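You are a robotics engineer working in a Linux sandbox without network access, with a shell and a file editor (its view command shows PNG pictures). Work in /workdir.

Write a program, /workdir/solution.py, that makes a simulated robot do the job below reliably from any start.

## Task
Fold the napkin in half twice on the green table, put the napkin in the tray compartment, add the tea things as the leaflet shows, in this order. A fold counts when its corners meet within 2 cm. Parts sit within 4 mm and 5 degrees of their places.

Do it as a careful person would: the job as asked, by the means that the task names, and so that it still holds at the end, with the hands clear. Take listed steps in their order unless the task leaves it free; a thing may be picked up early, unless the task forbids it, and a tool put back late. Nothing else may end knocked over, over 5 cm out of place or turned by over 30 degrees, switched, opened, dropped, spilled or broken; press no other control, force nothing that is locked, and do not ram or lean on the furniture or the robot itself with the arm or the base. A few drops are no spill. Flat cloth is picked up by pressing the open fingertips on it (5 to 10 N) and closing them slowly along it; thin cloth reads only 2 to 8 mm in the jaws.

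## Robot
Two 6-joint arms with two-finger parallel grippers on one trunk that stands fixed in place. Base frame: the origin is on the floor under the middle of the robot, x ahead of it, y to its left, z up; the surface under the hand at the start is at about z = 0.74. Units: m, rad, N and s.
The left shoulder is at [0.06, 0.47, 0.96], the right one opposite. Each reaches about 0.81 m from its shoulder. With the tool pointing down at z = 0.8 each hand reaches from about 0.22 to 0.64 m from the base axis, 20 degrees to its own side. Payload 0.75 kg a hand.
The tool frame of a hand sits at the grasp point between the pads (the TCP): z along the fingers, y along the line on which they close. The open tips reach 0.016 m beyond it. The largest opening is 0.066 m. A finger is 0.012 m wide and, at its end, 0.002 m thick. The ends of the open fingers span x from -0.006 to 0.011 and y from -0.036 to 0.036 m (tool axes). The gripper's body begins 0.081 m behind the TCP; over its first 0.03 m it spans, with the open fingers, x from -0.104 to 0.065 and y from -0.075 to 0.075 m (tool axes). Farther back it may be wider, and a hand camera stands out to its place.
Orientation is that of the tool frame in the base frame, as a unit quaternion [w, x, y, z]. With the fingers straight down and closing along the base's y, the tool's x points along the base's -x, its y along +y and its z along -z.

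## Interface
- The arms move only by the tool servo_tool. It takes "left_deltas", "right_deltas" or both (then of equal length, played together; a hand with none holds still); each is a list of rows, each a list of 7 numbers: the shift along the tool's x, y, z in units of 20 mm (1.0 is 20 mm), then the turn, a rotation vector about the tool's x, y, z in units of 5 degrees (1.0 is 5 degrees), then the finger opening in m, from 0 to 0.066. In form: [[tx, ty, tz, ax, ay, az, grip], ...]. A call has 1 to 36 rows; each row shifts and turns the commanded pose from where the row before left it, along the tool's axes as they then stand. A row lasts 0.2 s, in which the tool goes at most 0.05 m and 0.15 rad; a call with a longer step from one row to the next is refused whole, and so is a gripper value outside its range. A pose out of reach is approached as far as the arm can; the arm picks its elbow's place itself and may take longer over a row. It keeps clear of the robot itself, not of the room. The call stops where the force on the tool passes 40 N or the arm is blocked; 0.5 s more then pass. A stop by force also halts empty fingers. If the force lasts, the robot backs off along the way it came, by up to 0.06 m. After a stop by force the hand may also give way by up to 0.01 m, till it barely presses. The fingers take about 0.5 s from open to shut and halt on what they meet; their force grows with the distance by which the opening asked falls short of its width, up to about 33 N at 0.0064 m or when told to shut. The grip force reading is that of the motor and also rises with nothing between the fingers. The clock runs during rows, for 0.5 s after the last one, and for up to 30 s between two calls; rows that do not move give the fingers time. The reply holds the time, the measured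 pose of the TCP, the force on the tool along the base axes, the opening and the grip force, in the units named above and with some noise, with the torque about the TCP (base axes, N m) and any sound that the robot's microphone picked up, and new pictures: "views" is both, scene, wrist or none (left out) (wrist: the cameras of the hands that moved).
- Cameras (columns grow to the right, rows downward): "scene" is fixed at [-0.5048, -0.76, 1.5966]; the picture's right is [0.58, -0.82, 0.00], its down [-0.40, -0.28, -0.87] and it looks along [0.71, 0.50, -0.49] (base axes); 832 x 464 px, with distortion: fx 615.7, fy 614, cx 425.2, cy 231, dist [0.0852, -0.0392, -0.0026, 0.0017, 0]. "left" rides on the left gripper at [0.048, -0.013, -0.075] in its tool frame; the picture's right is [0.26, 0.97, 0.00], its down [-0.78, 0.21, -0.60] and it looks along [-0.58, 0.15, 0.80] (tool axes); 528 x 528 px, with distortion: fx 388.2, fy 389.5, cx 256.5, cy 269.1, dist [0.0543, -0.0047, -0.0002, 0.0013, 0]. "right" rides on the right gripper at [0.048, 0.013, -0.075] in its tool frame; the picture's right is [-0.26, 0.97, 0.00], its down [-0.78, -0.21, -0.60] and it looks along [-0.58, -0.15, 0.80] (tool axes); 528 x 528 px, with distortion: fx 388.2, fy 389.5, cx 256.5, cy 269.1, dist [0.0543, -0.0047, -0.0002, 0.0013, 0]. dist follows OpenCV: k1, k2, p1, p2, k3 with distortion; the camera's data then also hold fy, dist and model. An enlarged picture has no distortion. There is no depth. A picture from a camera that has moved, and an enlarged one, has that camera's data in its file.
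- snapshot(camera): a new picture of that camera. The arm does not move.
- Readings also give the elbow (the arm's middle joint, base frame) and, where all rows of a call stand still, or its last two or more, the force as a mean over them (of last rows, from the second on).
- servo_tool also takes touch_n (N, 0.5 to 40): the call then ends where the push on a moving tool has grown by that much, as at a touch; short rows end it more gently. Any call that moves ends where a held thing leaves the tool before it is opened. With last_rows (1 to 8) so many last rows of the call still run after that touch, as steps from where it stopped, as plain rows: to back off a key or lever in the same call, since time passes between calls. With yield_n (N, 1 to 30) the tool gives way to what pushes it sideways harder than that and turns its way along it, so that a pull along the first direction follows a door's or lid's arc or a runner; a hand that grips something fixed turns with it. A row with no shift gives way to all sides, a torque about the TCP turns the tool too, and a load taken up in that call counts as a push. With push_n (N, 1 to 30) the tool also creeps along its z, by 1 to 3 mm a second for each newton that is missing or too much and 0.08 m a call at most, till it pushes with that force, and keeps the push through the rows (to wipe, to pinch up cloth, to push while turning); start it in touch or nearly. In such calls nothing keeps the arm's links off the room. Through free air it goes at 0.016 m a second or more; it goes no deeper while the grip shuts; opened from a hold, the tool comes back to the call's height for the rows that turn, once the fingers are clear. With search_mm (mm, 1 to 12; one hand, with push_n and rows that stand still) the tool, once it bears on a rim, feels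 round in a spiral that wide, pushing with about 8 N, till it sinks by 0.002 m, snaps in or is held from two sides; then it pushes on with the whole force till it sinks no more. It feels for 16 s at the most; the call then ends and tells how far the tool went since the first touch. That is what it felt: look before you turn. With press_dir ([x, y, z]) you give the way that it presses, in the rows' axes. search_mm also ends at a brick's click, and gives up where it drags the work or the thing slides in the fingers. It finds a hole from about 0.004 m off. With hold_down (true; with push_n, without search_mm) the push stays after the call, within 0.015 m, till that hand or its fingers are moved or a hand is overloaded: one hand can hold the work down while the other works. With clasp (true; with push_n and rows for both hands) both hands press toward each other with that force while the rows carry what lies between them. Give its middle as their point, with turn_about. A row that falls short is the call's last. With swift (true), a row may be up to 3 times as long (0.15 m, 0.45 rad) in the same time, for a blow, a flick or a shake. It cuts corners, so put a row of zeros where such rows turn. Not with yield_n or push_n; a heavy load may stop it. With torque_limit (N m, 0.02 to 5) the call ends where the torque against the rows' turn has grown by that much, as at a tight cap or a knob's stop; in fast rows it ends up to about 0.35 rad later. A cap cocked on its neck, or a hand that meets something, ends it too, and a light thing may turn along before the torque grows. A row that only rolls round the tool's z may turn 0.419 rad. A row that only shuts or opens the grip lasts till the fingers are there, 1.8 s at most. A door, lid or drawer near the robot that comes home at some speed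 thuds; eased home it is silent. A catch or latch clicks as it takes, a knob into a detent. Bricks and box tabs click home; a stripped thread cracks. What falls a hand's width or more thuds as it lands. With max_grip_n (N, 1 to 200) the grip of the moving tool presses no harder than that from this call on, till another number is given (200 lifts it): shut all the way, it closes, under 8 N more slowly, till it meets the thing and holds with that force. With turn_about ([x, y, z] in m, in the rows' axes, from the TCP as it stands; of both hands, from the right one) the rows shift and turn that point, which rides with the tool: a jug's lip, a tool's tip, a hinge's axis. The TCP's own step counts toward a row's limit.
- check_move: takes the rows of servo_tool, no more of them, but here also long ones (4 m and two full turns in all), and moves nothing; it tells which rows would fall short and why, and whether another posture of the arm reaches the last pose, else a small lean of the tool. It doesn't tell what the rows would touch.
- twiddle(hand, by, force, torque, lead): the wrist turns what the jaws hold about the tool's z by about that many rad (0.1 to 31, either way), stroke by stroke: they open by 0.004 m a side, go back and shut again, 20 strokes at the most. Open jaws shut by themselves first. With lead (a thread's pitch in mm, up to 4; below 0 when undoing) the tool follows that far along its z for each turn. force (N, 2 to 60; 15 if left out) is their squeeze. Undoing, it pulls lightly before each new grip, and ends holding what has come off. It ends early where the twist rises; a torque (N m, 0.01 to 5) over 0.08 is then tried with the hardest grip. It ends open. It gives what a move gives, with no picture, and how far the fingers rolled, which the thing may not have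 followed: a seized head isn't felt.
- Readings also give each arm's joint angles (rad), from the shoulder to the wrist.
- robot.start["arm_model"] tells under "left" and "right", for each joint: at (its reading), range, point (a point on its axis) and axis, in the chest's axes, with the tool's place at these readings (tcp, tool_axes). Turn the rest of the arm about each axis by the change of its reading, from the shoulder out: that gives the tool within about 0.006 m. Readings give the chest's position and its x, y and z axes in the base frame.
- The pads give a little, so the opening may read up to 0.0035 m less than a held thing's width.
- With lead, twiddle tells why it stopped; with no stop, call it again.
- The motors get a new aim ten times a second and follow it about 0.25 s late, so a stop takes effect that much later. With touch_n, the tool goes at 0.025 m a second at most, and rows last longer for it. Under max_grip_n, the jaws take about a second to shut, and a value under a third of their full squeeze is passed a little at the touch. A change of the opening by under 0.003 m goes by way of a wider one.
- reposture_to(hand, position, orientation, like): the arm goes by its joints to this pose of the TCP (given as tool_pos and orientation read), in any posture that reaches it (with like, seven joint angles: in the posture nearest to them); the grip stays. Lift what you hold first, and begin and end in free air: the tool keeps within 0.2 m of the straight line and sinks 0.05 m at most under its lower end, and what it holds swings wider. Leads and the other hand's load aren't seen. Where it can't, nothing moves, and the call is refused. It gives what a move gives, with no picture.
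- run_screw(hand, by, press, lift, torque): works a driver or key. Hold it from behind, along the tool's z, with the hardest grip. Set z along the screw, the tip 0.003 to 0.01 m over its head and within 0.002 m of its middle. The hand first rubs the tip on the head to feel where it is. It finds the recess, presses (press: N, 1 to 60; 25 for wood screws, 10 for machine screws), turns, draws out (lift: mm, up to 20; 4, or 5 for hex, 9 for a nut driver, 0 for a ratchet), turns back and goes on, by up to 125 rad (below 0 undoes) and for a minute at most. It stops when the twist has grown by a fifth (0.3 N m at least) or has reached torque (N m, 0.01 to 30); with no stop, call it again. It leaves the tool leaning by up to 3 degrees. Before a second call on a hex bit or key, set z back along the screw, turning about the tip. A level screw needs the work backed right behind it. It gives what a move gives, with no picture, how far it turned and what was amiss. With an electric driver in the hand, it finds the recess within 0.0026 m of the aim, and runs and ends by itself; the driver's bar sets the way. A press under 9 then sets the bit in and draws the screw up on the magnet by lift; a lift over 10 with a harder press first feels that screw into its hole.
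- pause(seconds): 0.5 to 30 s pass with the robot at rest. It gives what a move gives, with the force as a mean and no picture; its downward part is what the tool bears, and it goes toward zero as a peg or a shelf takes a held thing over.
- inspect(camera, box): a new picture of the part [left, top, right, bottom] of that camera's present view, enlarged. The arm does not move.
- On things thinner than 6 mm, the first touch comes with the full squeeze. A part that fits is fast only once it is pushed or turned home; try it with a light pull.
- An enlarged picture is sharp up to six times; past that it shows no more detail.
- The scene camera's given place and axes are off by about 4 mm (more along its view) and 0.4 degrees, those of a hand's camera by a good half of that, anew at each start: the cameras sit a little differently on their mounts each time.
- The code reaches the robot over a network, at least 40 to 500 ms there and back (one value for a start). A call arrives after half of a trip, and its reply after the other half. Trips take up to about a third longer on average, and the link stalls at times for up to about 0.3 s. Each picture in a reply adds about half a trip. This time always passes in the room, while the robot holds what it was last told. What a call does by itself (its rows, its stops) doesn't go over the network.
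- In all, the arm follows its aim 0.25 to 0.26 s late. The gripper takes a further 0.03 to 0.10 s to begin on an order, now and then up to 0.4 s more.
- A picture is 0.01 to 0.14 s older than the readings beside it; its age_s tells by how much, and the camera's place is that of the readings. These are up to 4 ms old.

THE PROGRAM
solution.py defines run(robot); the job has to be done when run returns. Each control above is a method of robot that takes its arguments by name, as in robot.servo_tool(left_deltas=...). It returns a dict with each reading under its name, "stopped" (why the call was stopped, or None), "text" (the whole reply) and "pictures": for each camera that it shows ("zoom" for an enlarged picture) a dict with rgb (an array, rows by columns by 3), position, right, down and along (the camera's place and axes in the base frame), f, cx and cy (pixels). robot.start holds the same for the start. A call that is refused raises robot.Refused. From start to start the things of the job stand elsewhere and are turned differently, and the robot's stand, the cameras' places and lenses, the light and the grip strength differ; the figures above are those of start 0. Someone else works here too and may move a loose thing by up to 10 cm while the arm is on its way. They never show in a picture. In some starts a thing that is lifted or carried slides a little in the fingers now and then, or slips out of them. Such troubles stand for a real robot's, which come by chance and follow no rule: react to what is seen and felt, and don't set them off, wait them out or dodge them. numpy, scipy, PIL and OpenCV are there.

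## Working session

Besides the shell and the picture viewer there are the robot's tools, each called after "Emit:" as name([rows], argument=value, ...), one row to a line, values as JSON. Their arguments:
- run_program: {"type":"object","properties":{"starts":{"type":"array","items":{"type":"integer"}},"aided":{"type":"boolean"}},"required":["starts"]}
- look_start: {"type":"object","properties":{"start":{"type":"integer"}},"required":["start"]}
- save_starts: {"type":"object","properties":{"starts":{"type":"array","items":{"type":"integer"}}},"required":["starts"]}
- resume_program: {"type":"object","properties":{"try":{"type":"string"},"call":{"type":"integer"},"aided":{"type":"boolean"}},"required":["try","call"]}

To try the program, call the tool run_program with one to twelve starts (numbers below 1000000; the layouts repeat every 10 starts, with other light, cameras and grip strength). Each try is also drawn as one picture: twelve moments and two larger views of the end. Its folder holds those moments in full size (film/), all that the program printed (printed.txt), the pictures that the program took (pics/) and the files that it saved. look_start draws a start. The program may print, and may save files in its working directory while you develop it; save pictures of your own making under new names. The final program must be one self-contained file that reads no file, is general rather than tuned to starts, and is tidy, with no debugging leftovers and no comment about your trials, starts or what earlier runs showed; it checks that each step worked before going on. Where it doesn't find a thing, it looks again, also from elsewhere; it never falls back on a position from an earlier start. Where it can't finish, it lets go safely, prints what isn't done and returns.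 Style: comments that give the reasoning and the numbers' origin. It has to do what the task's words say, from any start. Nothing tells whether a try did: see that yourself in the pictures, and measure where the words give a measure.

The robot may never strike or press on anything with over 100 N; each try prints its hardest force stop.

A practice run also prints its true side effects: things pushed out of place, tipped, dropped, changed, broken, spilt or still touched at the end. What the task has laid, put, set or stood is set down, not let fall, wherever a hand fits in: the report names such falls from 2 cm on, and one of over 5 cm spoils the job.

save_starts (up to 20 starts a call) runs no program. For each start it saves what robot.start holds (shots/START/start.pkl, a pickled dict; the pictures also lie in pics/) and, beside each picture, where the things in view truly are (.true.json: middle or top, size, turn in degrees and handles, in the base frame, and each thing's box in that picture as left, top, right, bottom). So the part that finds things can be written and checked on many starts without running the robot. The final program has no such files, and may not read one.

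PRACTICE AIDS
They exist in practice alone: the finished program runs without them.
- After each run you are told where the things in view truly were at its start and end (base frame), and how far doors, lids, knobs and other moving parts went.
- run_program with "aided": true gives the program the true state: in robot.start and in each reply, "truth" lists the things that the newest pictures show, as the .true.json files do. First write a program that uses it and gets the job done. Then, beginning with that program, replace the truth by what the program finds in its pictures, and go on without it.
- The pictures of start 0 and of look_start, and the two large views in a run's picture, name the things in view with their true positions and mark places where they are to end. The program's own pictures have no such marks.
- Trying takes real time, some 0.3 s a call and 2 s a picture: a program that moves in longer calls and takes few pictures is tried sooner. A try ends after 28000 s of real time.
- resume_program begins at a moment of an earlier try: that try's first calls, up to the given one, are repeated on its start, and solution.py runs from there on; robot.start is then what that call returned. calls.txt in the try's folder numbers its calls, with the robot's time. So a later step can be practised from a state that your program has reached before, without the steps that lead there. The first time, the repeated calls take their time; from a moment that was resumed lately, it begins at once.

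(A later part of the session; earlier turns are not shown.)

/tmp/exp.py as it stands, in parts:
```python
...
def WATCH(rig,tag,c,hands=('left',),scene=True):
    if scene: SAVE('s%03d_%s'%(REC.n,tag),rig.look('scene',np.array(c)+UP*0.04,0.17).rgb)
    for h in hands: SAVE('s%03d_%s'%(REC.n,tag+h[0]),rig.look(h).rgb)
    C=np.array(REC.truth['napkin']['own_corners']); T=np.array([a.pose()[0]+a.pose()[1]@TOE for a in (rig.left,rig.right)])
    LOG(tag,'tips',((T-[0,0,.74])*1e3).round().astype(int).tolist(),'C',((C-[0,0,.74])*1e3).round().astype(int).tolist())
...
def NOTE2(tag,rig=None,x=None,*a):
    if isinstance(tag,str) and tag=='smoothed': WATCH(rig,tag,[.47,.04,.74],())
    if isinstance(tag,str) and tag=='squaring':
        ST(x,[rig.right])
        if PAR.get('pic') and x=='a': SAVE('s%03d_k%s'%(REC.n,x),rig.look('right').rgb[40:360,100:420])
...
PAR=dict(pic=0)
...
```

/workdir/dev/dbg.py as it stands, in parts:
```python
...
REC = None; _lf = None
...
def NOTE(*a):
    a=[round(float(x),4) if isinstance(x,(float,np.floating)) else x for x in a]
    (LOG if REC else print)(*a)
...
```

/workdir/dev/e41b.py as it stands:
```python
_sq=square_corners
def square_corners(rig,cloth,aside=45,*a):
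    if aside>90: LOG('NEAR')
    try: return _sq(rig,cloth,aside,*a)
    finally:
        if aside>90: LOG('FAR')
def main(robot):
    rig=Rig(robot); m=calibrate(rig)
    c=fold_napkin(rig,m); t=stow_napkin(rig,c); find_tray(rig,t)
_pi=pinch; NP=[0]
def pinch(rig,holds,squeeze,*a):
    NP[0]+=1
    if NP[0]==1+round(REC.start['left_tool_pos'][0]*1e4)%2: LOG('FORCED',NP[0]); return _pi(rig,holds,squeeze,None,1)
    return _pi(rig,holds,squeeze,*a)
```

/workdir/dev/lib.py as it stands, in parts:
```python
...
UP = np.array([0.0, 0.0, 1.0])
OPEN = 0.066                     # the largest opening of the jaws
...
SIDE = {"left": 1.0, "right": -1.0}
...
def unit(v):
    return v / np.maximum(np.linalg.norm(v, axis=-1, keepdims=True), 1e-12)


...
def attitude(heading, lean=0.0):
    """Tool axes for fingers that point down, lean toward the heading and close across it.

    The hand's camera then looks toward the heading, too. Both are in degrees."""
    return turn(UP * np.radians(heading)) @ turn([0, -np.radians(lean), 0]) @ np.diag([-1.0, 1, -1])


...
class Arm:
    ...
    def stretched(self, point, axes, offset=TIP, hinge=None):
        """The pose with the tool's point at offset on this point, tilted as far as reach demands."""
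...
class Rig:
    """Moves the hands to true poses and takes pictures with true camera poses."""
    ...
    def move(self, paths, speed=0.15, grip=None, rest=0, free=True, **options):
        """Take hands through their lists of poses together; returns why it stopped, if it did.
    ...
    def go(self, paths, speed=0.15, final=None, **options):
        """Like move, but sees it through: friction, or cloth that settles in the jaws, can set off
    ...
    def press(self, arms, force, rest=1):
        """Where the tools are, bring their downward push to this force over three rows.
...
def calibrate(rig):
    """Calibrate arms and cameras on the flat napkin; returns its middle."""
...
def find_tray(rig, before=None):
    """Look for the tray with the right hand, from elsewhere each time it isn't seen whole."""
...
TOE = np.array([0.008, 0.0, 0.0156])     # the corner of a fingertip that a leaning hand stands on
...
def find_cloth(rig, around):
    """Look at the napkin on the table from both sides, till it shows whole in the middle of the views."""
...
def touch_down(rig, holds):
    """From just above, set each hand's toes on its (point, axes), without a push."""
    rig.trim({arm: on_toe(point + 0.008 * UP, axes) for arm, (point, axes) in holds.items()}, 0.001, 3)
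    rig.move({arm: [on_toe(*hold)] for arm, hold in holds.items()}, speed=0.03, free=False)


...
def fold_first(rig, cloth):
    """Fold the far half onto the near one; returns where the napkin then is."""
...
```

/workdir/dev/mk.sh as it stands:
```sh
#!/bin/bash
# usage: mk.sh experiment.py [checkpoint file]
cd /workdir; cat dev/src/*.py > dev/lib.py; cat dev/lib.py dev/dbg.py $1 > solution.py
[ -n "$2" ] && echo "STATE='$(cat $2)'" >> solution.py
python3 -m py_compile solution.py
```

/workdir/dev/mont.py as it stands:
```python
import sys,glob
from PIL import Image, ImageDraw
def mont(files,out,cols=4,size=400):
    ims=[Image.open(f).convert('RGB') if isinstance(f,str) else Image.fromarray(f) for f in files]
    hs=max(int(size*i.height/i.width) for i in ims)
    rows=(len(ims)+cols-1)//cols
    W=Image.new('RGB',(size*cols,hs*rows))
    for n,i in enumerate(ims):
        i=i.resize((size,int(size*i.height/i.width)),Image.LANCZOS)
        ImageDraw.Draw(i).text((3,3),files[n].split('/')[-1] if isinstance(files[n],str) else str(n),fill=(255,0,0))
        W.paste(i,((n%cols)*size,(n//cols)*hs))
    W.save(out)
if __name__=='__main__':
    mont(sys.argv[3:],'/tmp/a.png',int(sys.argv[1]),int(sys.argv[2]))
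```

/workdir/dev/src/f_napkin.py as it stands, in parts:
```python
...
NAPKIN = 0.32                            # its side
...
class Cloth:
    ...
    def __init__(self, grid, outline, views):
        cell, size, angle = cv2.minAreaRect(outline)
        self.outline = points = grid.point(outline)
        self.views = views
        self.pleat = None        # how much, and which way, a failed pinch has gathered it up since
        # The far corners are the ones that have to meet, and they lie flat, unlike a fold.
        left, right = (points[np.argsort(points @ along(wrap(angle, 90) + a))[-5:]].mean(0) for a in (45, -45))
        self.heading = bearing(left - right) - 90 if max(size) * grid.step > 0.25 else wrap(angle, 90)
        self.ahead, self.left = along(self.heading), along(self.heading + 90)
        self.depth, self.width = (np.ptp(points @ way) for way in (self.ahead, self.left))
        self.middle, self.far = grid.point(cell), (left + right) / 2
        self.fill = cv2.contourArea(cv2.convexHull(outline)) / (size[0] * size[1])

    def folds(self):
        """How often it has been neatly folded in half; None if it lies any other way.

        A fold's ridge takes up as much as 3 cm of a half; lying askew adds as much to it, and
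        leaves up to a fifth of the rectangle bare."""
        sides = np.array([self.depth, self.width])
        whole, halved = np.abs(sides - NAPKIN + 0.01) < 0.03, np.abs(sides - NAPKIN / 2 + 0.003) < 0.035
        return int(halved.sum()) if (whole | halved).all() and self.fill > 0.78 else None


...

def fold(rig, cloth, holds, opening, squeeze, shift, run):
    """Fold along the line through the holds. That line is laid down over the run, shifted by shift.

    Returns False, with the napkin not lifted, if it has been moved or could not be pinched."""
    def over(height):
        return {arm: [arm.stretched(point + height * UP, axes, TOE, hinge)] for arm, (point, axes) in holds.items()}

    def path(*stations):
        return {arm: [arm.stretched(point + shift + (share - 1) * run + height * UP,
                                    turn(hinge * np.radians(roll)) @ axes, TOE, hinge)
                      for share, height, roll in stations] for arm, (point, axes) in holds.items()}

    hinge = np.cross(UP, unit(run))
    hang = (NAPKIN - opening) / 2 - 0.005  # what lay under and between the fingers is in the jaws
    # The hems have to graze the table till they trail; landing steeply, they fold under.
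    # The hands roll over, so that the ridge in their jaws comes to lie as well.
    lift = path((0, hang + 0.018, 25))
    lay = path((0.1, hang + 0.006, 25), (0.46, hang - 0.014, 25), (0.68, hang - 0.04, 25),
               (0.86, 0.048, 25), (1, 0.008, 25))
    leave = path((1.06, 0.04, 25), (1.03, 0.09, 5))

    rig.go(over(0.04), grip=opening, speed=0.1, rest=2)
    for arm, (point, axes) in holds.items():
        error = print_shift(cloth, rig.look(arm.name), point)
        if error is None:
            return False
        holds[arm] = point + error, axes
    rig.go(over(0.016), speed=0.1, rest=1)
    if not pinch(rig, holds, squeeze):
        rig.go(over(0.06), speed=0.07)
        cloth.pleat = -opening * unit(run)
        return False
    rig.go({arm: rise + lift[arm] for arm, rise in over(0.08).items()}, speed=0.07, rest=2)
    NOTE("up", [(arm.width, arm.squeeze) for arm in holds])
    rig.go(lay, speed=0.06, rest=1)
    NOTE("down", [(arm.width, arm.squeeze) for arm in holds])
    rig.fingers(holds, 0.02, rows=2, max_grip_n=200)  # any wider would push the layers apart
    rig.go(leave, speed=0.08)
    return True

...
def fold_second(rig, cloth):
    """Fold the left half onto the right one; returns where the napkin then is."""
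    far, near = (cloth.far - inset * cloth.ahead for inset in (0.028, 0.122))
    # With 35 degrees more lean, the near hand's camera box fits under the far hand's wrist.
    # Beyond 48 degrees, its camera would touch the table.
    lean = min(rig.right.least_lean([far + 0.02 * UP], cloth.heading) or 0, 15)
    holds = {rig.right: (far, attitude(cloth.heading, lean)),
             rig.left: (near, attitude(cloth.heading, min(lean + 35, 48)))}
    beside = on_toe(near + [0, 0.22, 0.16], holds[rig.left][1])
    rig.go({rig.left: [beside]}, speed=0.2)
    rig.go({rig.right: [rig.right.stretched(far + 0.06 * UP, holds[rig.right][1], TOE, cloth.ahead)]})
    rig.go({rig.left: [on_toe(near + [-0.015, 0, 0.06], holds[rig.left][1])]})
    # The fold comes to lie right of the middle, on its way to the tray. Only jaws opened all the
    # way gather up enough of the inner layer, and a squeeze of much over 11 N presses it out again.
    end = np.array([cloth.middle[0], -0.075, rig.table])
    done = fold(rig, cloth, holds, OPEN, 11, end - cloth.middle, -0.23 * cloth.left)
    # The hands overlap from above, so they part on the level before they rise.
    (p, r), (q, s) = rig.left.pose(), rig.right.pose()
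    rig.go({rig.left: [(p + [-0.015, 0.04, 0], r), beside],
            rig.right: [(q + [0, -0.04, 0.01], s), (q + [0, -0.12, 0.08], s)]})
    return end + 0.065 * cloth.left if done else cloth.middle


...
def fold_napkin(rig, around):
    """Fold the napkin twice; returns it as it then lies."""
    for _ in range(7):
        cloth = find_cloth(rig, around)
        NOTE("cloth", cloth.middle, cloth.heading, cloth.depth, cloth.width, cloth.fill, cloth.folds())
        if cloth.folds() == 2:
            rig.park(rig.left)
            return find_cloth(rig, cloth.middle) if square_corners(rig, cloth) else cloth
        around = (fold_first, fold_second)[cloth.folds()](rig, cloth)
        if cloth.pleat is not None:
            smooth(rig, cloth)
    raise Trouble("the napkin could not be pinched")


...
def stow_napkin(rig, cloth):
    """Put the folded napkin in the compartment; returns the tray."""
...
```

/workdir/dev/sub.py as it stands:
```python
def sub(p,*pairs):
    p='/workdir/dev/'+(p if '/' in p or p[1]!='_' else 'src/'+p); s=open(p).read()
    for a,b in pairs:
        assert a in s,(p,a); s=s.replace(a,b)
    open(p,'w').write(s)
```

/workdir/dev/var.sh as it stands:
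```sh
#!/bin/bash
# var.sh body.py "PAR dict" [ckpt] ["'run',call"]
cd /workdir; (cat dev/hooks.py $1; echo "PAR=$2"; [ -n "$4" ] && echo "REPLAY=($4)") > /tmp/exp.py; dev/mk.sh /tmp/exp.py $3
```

View /tmp/a.png

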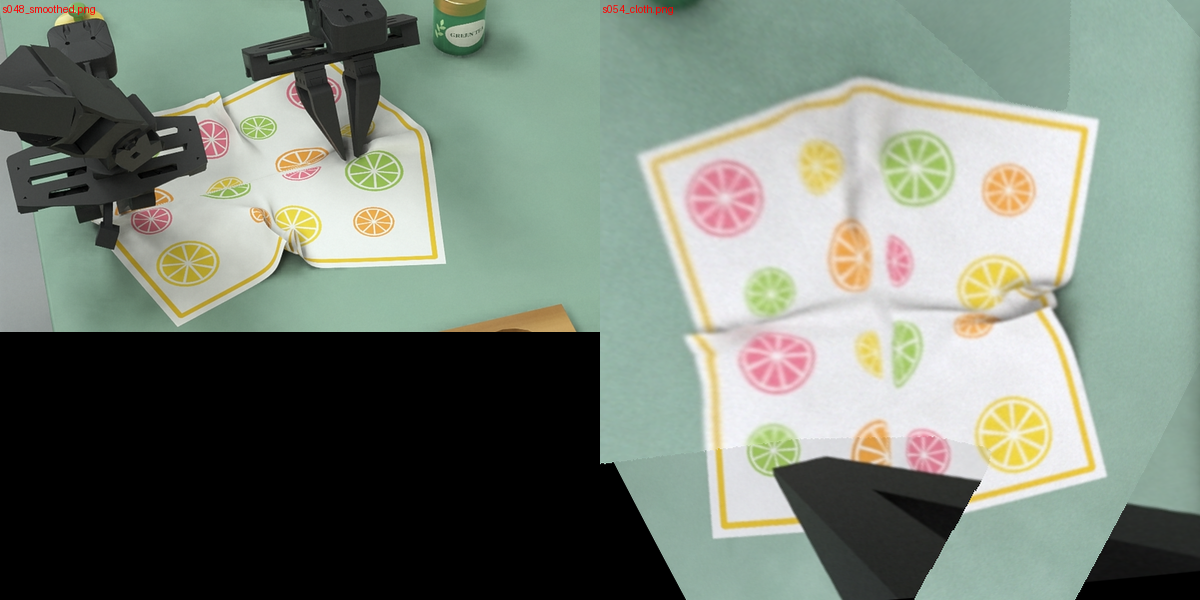

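```bash
cd /workdir/dev; cat > e43b.py <<'EOF'
def smooth(rig, cloth):
    def path(*stations):
        return {arm: [arm.stretched(point - pull * cloth.pleat + height * UP, axes, TOE)
                      for pull, height in stations] for arm, (point, axes) in holds.items()}
    holds = {}
    for name, arm in rig.arms.items():
        point = cloth.middle - 0.115 * unit(cloth.pleat) + SIDE[name]*0.115*cloth.left
        holds[arm] = point, arm.stretched(point, attitude(cloth.heading - 90 * SIDE[arm.name], 12), TOE)[1]
    rig.go(path((0, 0.06), (0, 0.016)), grip=0.01, rest=1)
    touch_down(rig, holds)
    rig.press(holds, 4)
    rig.move(path((1.25, 0)), speed=0.03, rest=1, free=False)
    NOTE2("smoothed", rig)
    rig.press(holds, 0)
    rig.go(path((1.25, 0.06)), speed=0.1)
def main(robot):
    rig=Rig(robot); m=calibrate(rig)
    c=find_cloth(rig,m); fold_first(rig,c); smooth(rig,c)
    c=find_cloth(rig,c.middle); NOTE('cloth',c.middle,c.heading,c.depth,c.width,c.fill)
EOF
cd ..; dev/var.sh dev/e43b.py "dict(pic=0)" "" "'100_start42',41"
```

```text
(no output)
```

Emit:
resume_program(try="100_start42", call=41, aided=true)

```text
start 42: the program ran to its end; ended at 91 s after 11 calls; force stops 0; side effects: none; picture: runs/103_start42/film.png
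truly, at the start (base frame, m): napkin middle [0.474, 0.04, 0.74], its own corners [[0.306, 0.191, 0.74], [0.323, -0.128, 0.74], [0.642, -0.111, 0.74], [0.625, 0.208, 0.74]], 100% lying open; green table top [0.614, 0.0, 0.74], turned -90.0 degrees; tray compartment top [0.418, -0.315, 0.746], turned -90.0 degrees; pink tea beaker middle [0.648, 0.398, 0.785], turned -102.0 degrees; steel tea strainer middle [0.431, 0.388, 0.773], turned -56.0 degrees; panda lid middle [0.322, 0.419, 0.759], turned -69.0 degrees; green tea caddy middle [0.679, 0.177, 0.771], turned -85.0 degrees; yellow sugar pot middle [0.558, 0.32, 0.766], turned -127.0 degrees; yellow sugar lid middle [0.328, 0.297, 0.755], turned -123.0 degrees; pink sticker tin middle [0.384, 1.035, 0.748], turned -6.0 degrees
truly, at the end (base frame, m): napkin middle [0.425, 0.033, 0.741], its own corners [[0.279, 0.188, 0.74], [0.294, -0.125, 0.757], [0.564, -0.125, 0.74], [0.563, 0.195, 0.74]], 88% lying open; green table top [0.614, 0.0, 0.74], turned -90.0 degrees; tray compartment top [0.418, -0.315, 0.746], turned -90.0 degrees; pink tea beaker middle [0.648, 0.398, 0.785], turned -102.0 degrees; steel tea strainer middle [0.431, 0.388, 0.773], turned -56.0 degrees; panda lid middle [0.322, 0.419, 0.759], turned -69.0 degrees; green tea caddy middle [0.679, 0.177, 0.771], turned -85.0 degrees; yellow sugar pot middle [0.558, 0.32, 0.766], turned -127.0 degrees; yellow sugar lid middle [0.328, 0.297, 0.755], turned -123.0 degrees; bamboo tea tray middle [0.466, -0.315, 0.752], turned -90.0 degrees
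```

```bash
cd /workdir; tail -n +6 runs/103_start42/log.txt | cut -c1-200 | head -20; python3 dev/mont.py 2 500 $(ls runs/103_start42/s0*.png | head -2)
```

```text
[47 85s] smoothed tips [[303, 147, 1], [311, -84, 1]] C [[279, 187, 0], [295, -123, 23], [566, -125, 0], [564, 195, 0]]
[52 90s]  TRUE [0.425  0.0333 0.7443] top 0.767 d01,02,03,12,13,23 [314. 423. 284. 271. 418. 320.] [[-146, 155], [-131, -158], [139, -158], [138, 162]]
[52 90s] CKPT n52
[52 90s] cloth [0.4262 0.0323 0.741 ] 0.1082 0.2858 0.3191 0.9732
[52 90s] real time 55.105003356933594 cpu 12.185014085
```

View /tmp/a.png

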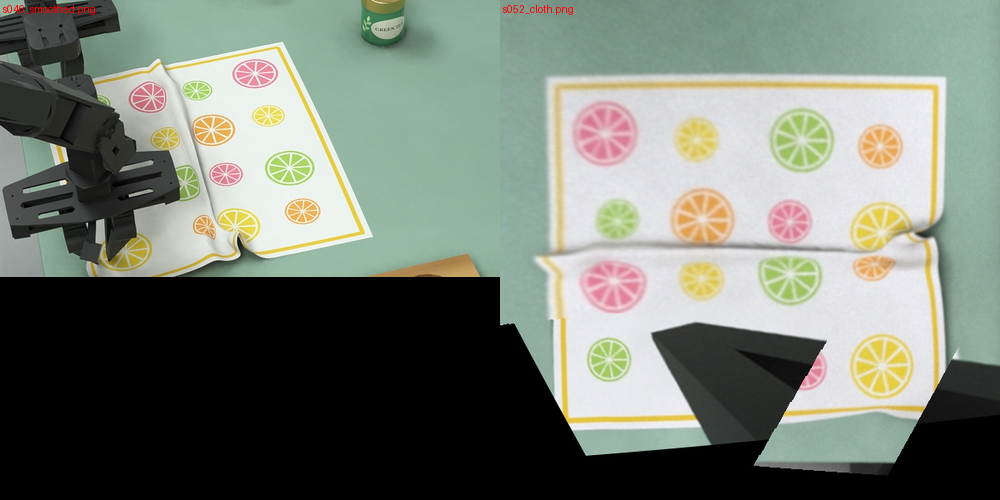

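```bash
cd /workdir/dev; cat > /tmp/s.py <<'EOF'
from sub import sub
p='src/f_napkin.py'; s=open(p).read()
a=s.index('def smooth('); b=s.index('def fold(rig')
s=s[:a]+s[b:]
open(p,'w').write(s)
sub('f_napkin.py',
('''        self.pleat = None        # how much, and which way, a failed pinch has gathered it up since
''',''),
('''        cloth.pleat = -opening * unit(run)
''',''),
('''        if cloth.pleat is not None:
            smooth(rig, cloth)
''',''),
('np.abs(sides - NAPKIN + 0.01) < 0.03,','np.abs(sides - NAPKIN + 0.03) < 0.05,'),
('''    hang = (NAPKIN - opening) / 2 - 0.005  # what lay under and between the fingers is in the jaws
''','''    length = min(np.ptp(cloth.outline @ unit(run)), NAPKIN)
    if length < 0.3: opening = PAR.get('op', 0.045)
    hang = (length - opening) / 2 - 0.005  # what lay under and between the fingers is in the jaws
'''))
EOF
PYTHONPATH=. python3 /tmp/s.py; cat > e44b.py <<'EOF'
_N=NOTE; RIG=[]
def NOTE(*a):
    _N(*a)
    if a[0] in('up','down','pinch') and REC.n>45 and REC.n<70: WATCH(RIG[0],a[0],[.42,.02,.78],())
def main(robot):
    rig=Rig(robot); m=calibrate(rig); RIG.append(rig)
    c=fold_napkin(rig,m); t=stow_napkin(rig,c); find_tray(rig,t)
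EOF
cd ..; dev/var.sh dev/e44b.py "dict(pic=0,op=0.045)" "" "'100_start42',41"
```

```text
(no output)
```

Emit:
resume_program(try="100_start42", call=41, aided=true)

```text
start 42: the program ran to its end; ended at 222 s after 81 calls; force stops 0; side effects: none; picture: runs/104_start42/film.png
truly, at the start (base frame, m): napkin middle [0.474, 0.04, 0.74], its own corners [[0.306, 0.191, 0.74], [0.323, -0.128, 0.74], [0.642, -0.111, 0.74], [0.625, 0.208, 0.74]], 100% lying open; green table top [0.614, 0.0, 0.74], turned -90.0 degrees; tray compartment top [0.418, -0.315, 0.746], turned -90.0 degrees; pink tea beaker middle [0.648, 0.398, 0.785], turned -102.0 degrees; steel tea strainer middle [0.431, 0.388, 0.773], turned -56.0 degrees; panda lid middle [0.322, 0.419, 0.759], turned -69.0 degrees; green tea caddy middle [0.679, 0.177, 0.771], turned -85.0 degrees; yellow sugar pot middle [0.558, 0.32, 0.766], turned -127.0 degrees; yellow sugar lid middle [0.328, 0.297, 0.755], turned -123.0 degrees; pink sticker tin middle [0.384, 1.035, 0.748], turned -6.0 degrees
truly, at the end (base frame, m): napkin middle [0.407, -0.318, 0.75], its own corners [[0.471, -0.233, 0.751], [0.47, -0.238, 0.75], [0.468, -0.242, 0.746], [0.467, -0.241, 0.751]], 20% lying open; green table top [0.614, 0.0, 0.74], turned -90.0 degrees; tray compartment top [0.418, -0.315, 0.746], turned -90.0 degrees; pink tea beaker middle [0.648, 0.398, 0.785], turned -102.0 degrees; steel tea strainer middle [0.431, 0.388, 0.773], turned -56.0 degrees; panda lid middle [0.322, 0.419, 0.759], turned -69.0 degrees; green tea caddy middle [0.679, 0.177, 0.771], turned -85.0 degrees; yellow sugar pot middle [0.558, 0.32, 0.766], turned -127.0 degrees; yellow sugar lid middle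 [0.328, 0.297, 0.755], turned -123.0 degrees; bamboo tea tray middle [0.466, -0.315, 0.752], turned -90.0 degrees
```

```bash
cd /workdir; tail -n +6 runs/104_start42/log.txt | grep -v CKPT | cut -c1-200 | head -50; python3 dev/mont.py 4 400 $(ls runs/104_start42/s0*.png | head -8)
```

```text
[38 61s] pinch [(0.0015, 33.2), (0.0, 9.9)]
[44 77s]  TRUE [0.476  0.0382 0.74  ] top 0.767 d01,02,03,12,13,23 [320. 421. 276. 270. 421. 320.] [[-146, 153], [-127, -166], [143, -153], [130, 167]]
[44 77s] cloth [0.4776 0.0384 0.741 ] 1.9886 0.2803 0.3221 0.9897 0
[47 82s] match left 0.9887 [ 0.0002 -0.0002  0.    ]
[48 82s] match right 0.9631 [-0.0002  0.0002  0.    ]
[57 94s] pinch [(0.0018, 33.2), (0.0018, 33.0)]
[58 94s] pinch tips [[475, 152, 1], [484, -77, 2]] C [[352, 190, 0], [376, -129, 0], [596, -116, 0], [577, 204, 0]]
[59 99s] up [(0.0018, 32.9), (0.0018, 32.7)]
[60 99s] up tips [[581, 124, 133], [592, -105, 136]] C [[548, 165, 17], [582, -150, 21], [623, -142, 30], [595, 167, 25]]
[61 106s] down [(0.0018, 32.7), (0.0018, 33.3)]
[62 106s] down tips [[314, 115, 9], [322, -114, 9]] C [[424, 166, 0], [437, -154, 0], [432, -156, 1], [417, 164, 1]]
[67 112s]  TRUE [0.4275 0.005  0.7405] top 0.765 d01,02,03,12,13,23 [320. 322.   7.   5. 319. 320.] [[-4, 161], [10, -159], [5, -161], [-11, 159]]
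[67 112s] cloth [0.3666 0.004  0.741 ] 1.8383 0.1374 0.3213 0.9694 1
[72 123s] match right 0.976 [-0.0002 -0.0002  0.    ]
[73 123s] match left 0.8322 [0.0022 0.0008 0.    ]
[82 139s] pinch [(0.0021, 19.9), (0.0021, 18.6)]
[83 143s] up [(0.0021, 19.2), (0.0021, 17.9)]
[84 150s] down [(0.0021, 19.2), (0.0021, 17.4)]
[90 161s]  TRUE [0.4213 0.0462 0.742 ] top 0.775 d01,02,03,12,13,23 [ 6. 12.  8.  7.  4.  6.] [[3, 6], [2, 0], [-2, -5], [-2, 0]]
[90 161s] cloth [ 0.3619 -0.0244  0.741 ] 2.7927 0.1362 0.145 0.9228 2
[95 172s] ST look  419,46,3 | 424,52,3 | 423,46,2 | 419,41,0 =12
[95 172s] corners [0.4245 0.0524 0.741 ] [0.4261 0.0512 0.741 ] 0.002
[98 177s] tray TRUE [0.4213 0.0462 0.742 ] top 0.775 d01,02,03,12,13,23 [ 6. 12.  8.  7.  4.  6.] [[3, 6], [2, 0], [-2, -5], [-2, 0]]
[100 180s] edge -0.0004
[100 180s] match right 0.9193 [0.0014 0.0004 0.    ]
[107 191s] pinch [(0.0021, 18.9)]
[108 197s] down 0.0021 19.3
[112 203s] tray TRUE [ 0.469  -0.2385  0.7495] top 0.778 d01,02,03,12,13,23 [ 5. 11.  9.  6.  4.  5.] [[2, 5], [1, 1], [-1, -4], [-2, -3]]
[112 203s] stowed [-0.0022  0.0021  0.    ] 4.0856 0.1382 0.157 0.9385 2
[116 211s] ST look  467,-241,11 | 471,-233,11 | 470,-238,10 | 468,-242,6 =10
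[116 211s] corners [ 0.3425 -0.2511  0.747 ] [ 0.3433 -0.2499  0.747 ] 0.0014
[120 219s] ST look  467,-241,11 | 471,-233,11 | 470,-238,10 | 468,-242,6 =10
[120 219s] corners [ 0.4709 -0.2329  0.747 ] [ 0.4721 -0.2337  0.747 ] 0.0014
[122 222s] tray TRUE [ 0.469  -0.2385  0.7495] top 0.778 d01,02,03,12,13,23 [ 5. 11.  9.  6.  4.  5.] [[2, 5], [1, 1], [-1, -4], [-2, -3]]
[122 222s] real time 718.3453414440155 cpu 16.377817153
```

View /tmp/a.png

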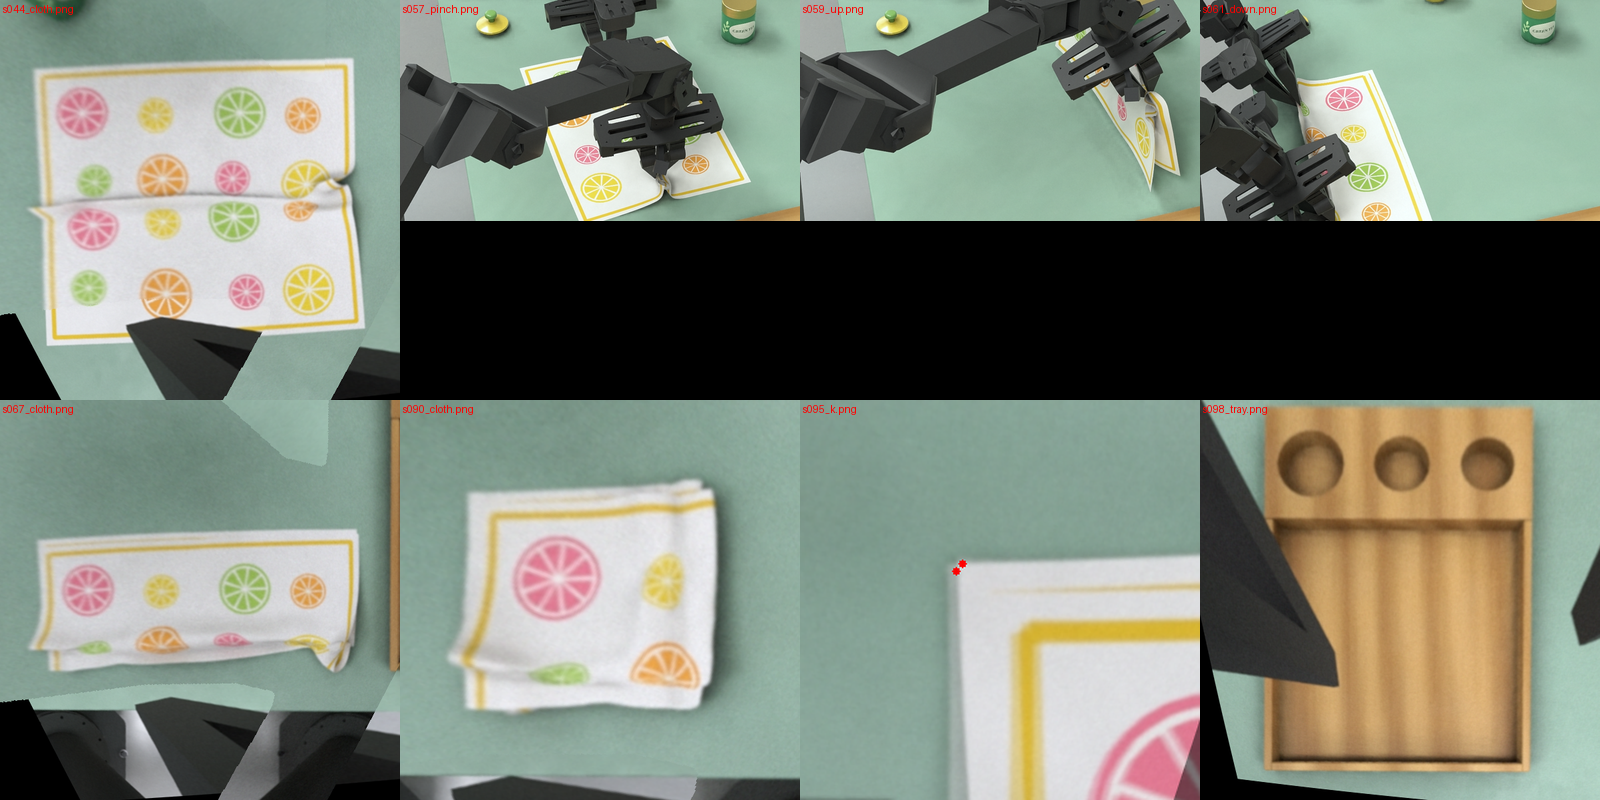

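```bash
cd /workdir/dev; cat > /tmp/s.py <<'EOF'
from sub import sub
sub('f_napkin.py',
('''    length = min(np.ptp(cloth.outline @ unit(run)), NAPKIN)
    if length < 0.3: opening = PAR.get('op', 0.045)
''','''    # The ridge of a failed pinch is taken into the next one; pulling it out would crumple the cloth.
    length = min(np.ptp(cloth.outline @ unit(run)), NAPKIN)
'''),
('''        A fold's ridge takes up as much as 3 cm of a half; lying askew adds as much to it, and
        leaves up to a fifth of the rectangle bare."""''','''        A fold's ridge takes up as much as 3 cm of a half; lying askew adds as much to it, and
        leaves up to a fifth of the rectangle bare. A failed pinch takes up to 8 cm off a whole side."""'''),
('''    done = fold(rig, cloth, holds, OPEN, 11, end - cloth.middle, -0.23 * cloth.left)
''','''    opening = OPEN if cloth.width > NAPKIN - OPEN / 2 else 0.04  # enough to straddle a ridge that is there
    done = fold(rig, cloth, holds, opening, 11, end - cloth.middle, -0.23 * cloth.left)
'''))
EOF
PYTHONPATH=. python3 /tmp/s.py; sed -i 's/1e4)%2/1e4)%6 and NP[0]<3/' e41b.py; tail -5 e41b.py; cd ..; dev/var.sh dev/e41b.py "dict(pic=0)"; cat dev/sq.sh dev/logs.sh; python3 - <<'EOF'
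import pickle
for s in range(100,140):
    d=pickle.load(open(f'/workdir/shots/{s}/start.pkl','rb')); print(s,round(d['left_tool_pos'][0]*1e4)%6,end=' | ')
EOF
```

```text
_pi=pinch; NP=[0]
def pinch(rig,holds,squeeze,*a):
    NP[0]+=1
    if NP[0]==1+round(REC.start['left_tool_pos'][0]*1e4)%6 and NP[0]<3: LOG('FORCED',NP[0]); return _pi(rig,holds,squeeze,None,1)
    return _pi(rig,holds,squeeze,*a)
#!/bin/bash
# sq.sh prefix : true (=) and seen (~) corner spreads through the squaring
for d in /workdir/runs/$1_*; do echo -n "${d##*start}: "; awk '/ST look/{printf "%s",$NF} /\] corners/{printf "~%.0f ",$NF*1000} /NEAR|FAR/{printf "%s ",$3} /stowed/{printf "| tray "} /STOPPED/{printf "[stop] "} /Trouble|Error/{printf "%s ",$0}' $d/log.txt | cut -c1-250; echo; done | grep .
#!/bin/bash
# logs.sh [grep pattern] : logs of the latest run_program call; montage of its s*.png
rm -f /tmp/a.png; cd /workdir; n=$(ls -d runs/* | tail -1 | cut -d_ -f1)
for d in ${n}_*; do echo "== $d"; grep -E "${1:-.}" $d/log.txt | grep -v '^  \|^Trace\|CKPT' | cut -c1-190 | sed 's/\b0\.\([0-9]\)/.\1/g; s/, /,/g; s/  */ /g'; done
python3 dev/mont.py ${2:-6} ${3:-300} $(ls ${n}_*/s[0-9]*${4}*.png) 2>/dev/null; true
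100 1 | 101 4 | 102 0 | 103 3 | 104 1 | 105 4 | 106 5 | 107 0 | 108 3 | 109 1 | 110 4 | 111 1 | 112 0 | 113 2 | 114 0 | 115 3 | 116 2 | 117 5 | 118 4 | 119 4 | 120 2 | 121 5 | 122 4 | 123 3 | 124 4 | 125 3 | 126 1 | 127 2 | 128 2 | 129 0 | 130 1 | 131 4 | 132 4 | 133 3 | 134 2 | 135 4 | 136 3 | 137 2 | 138 3 | 139 3 | 
```

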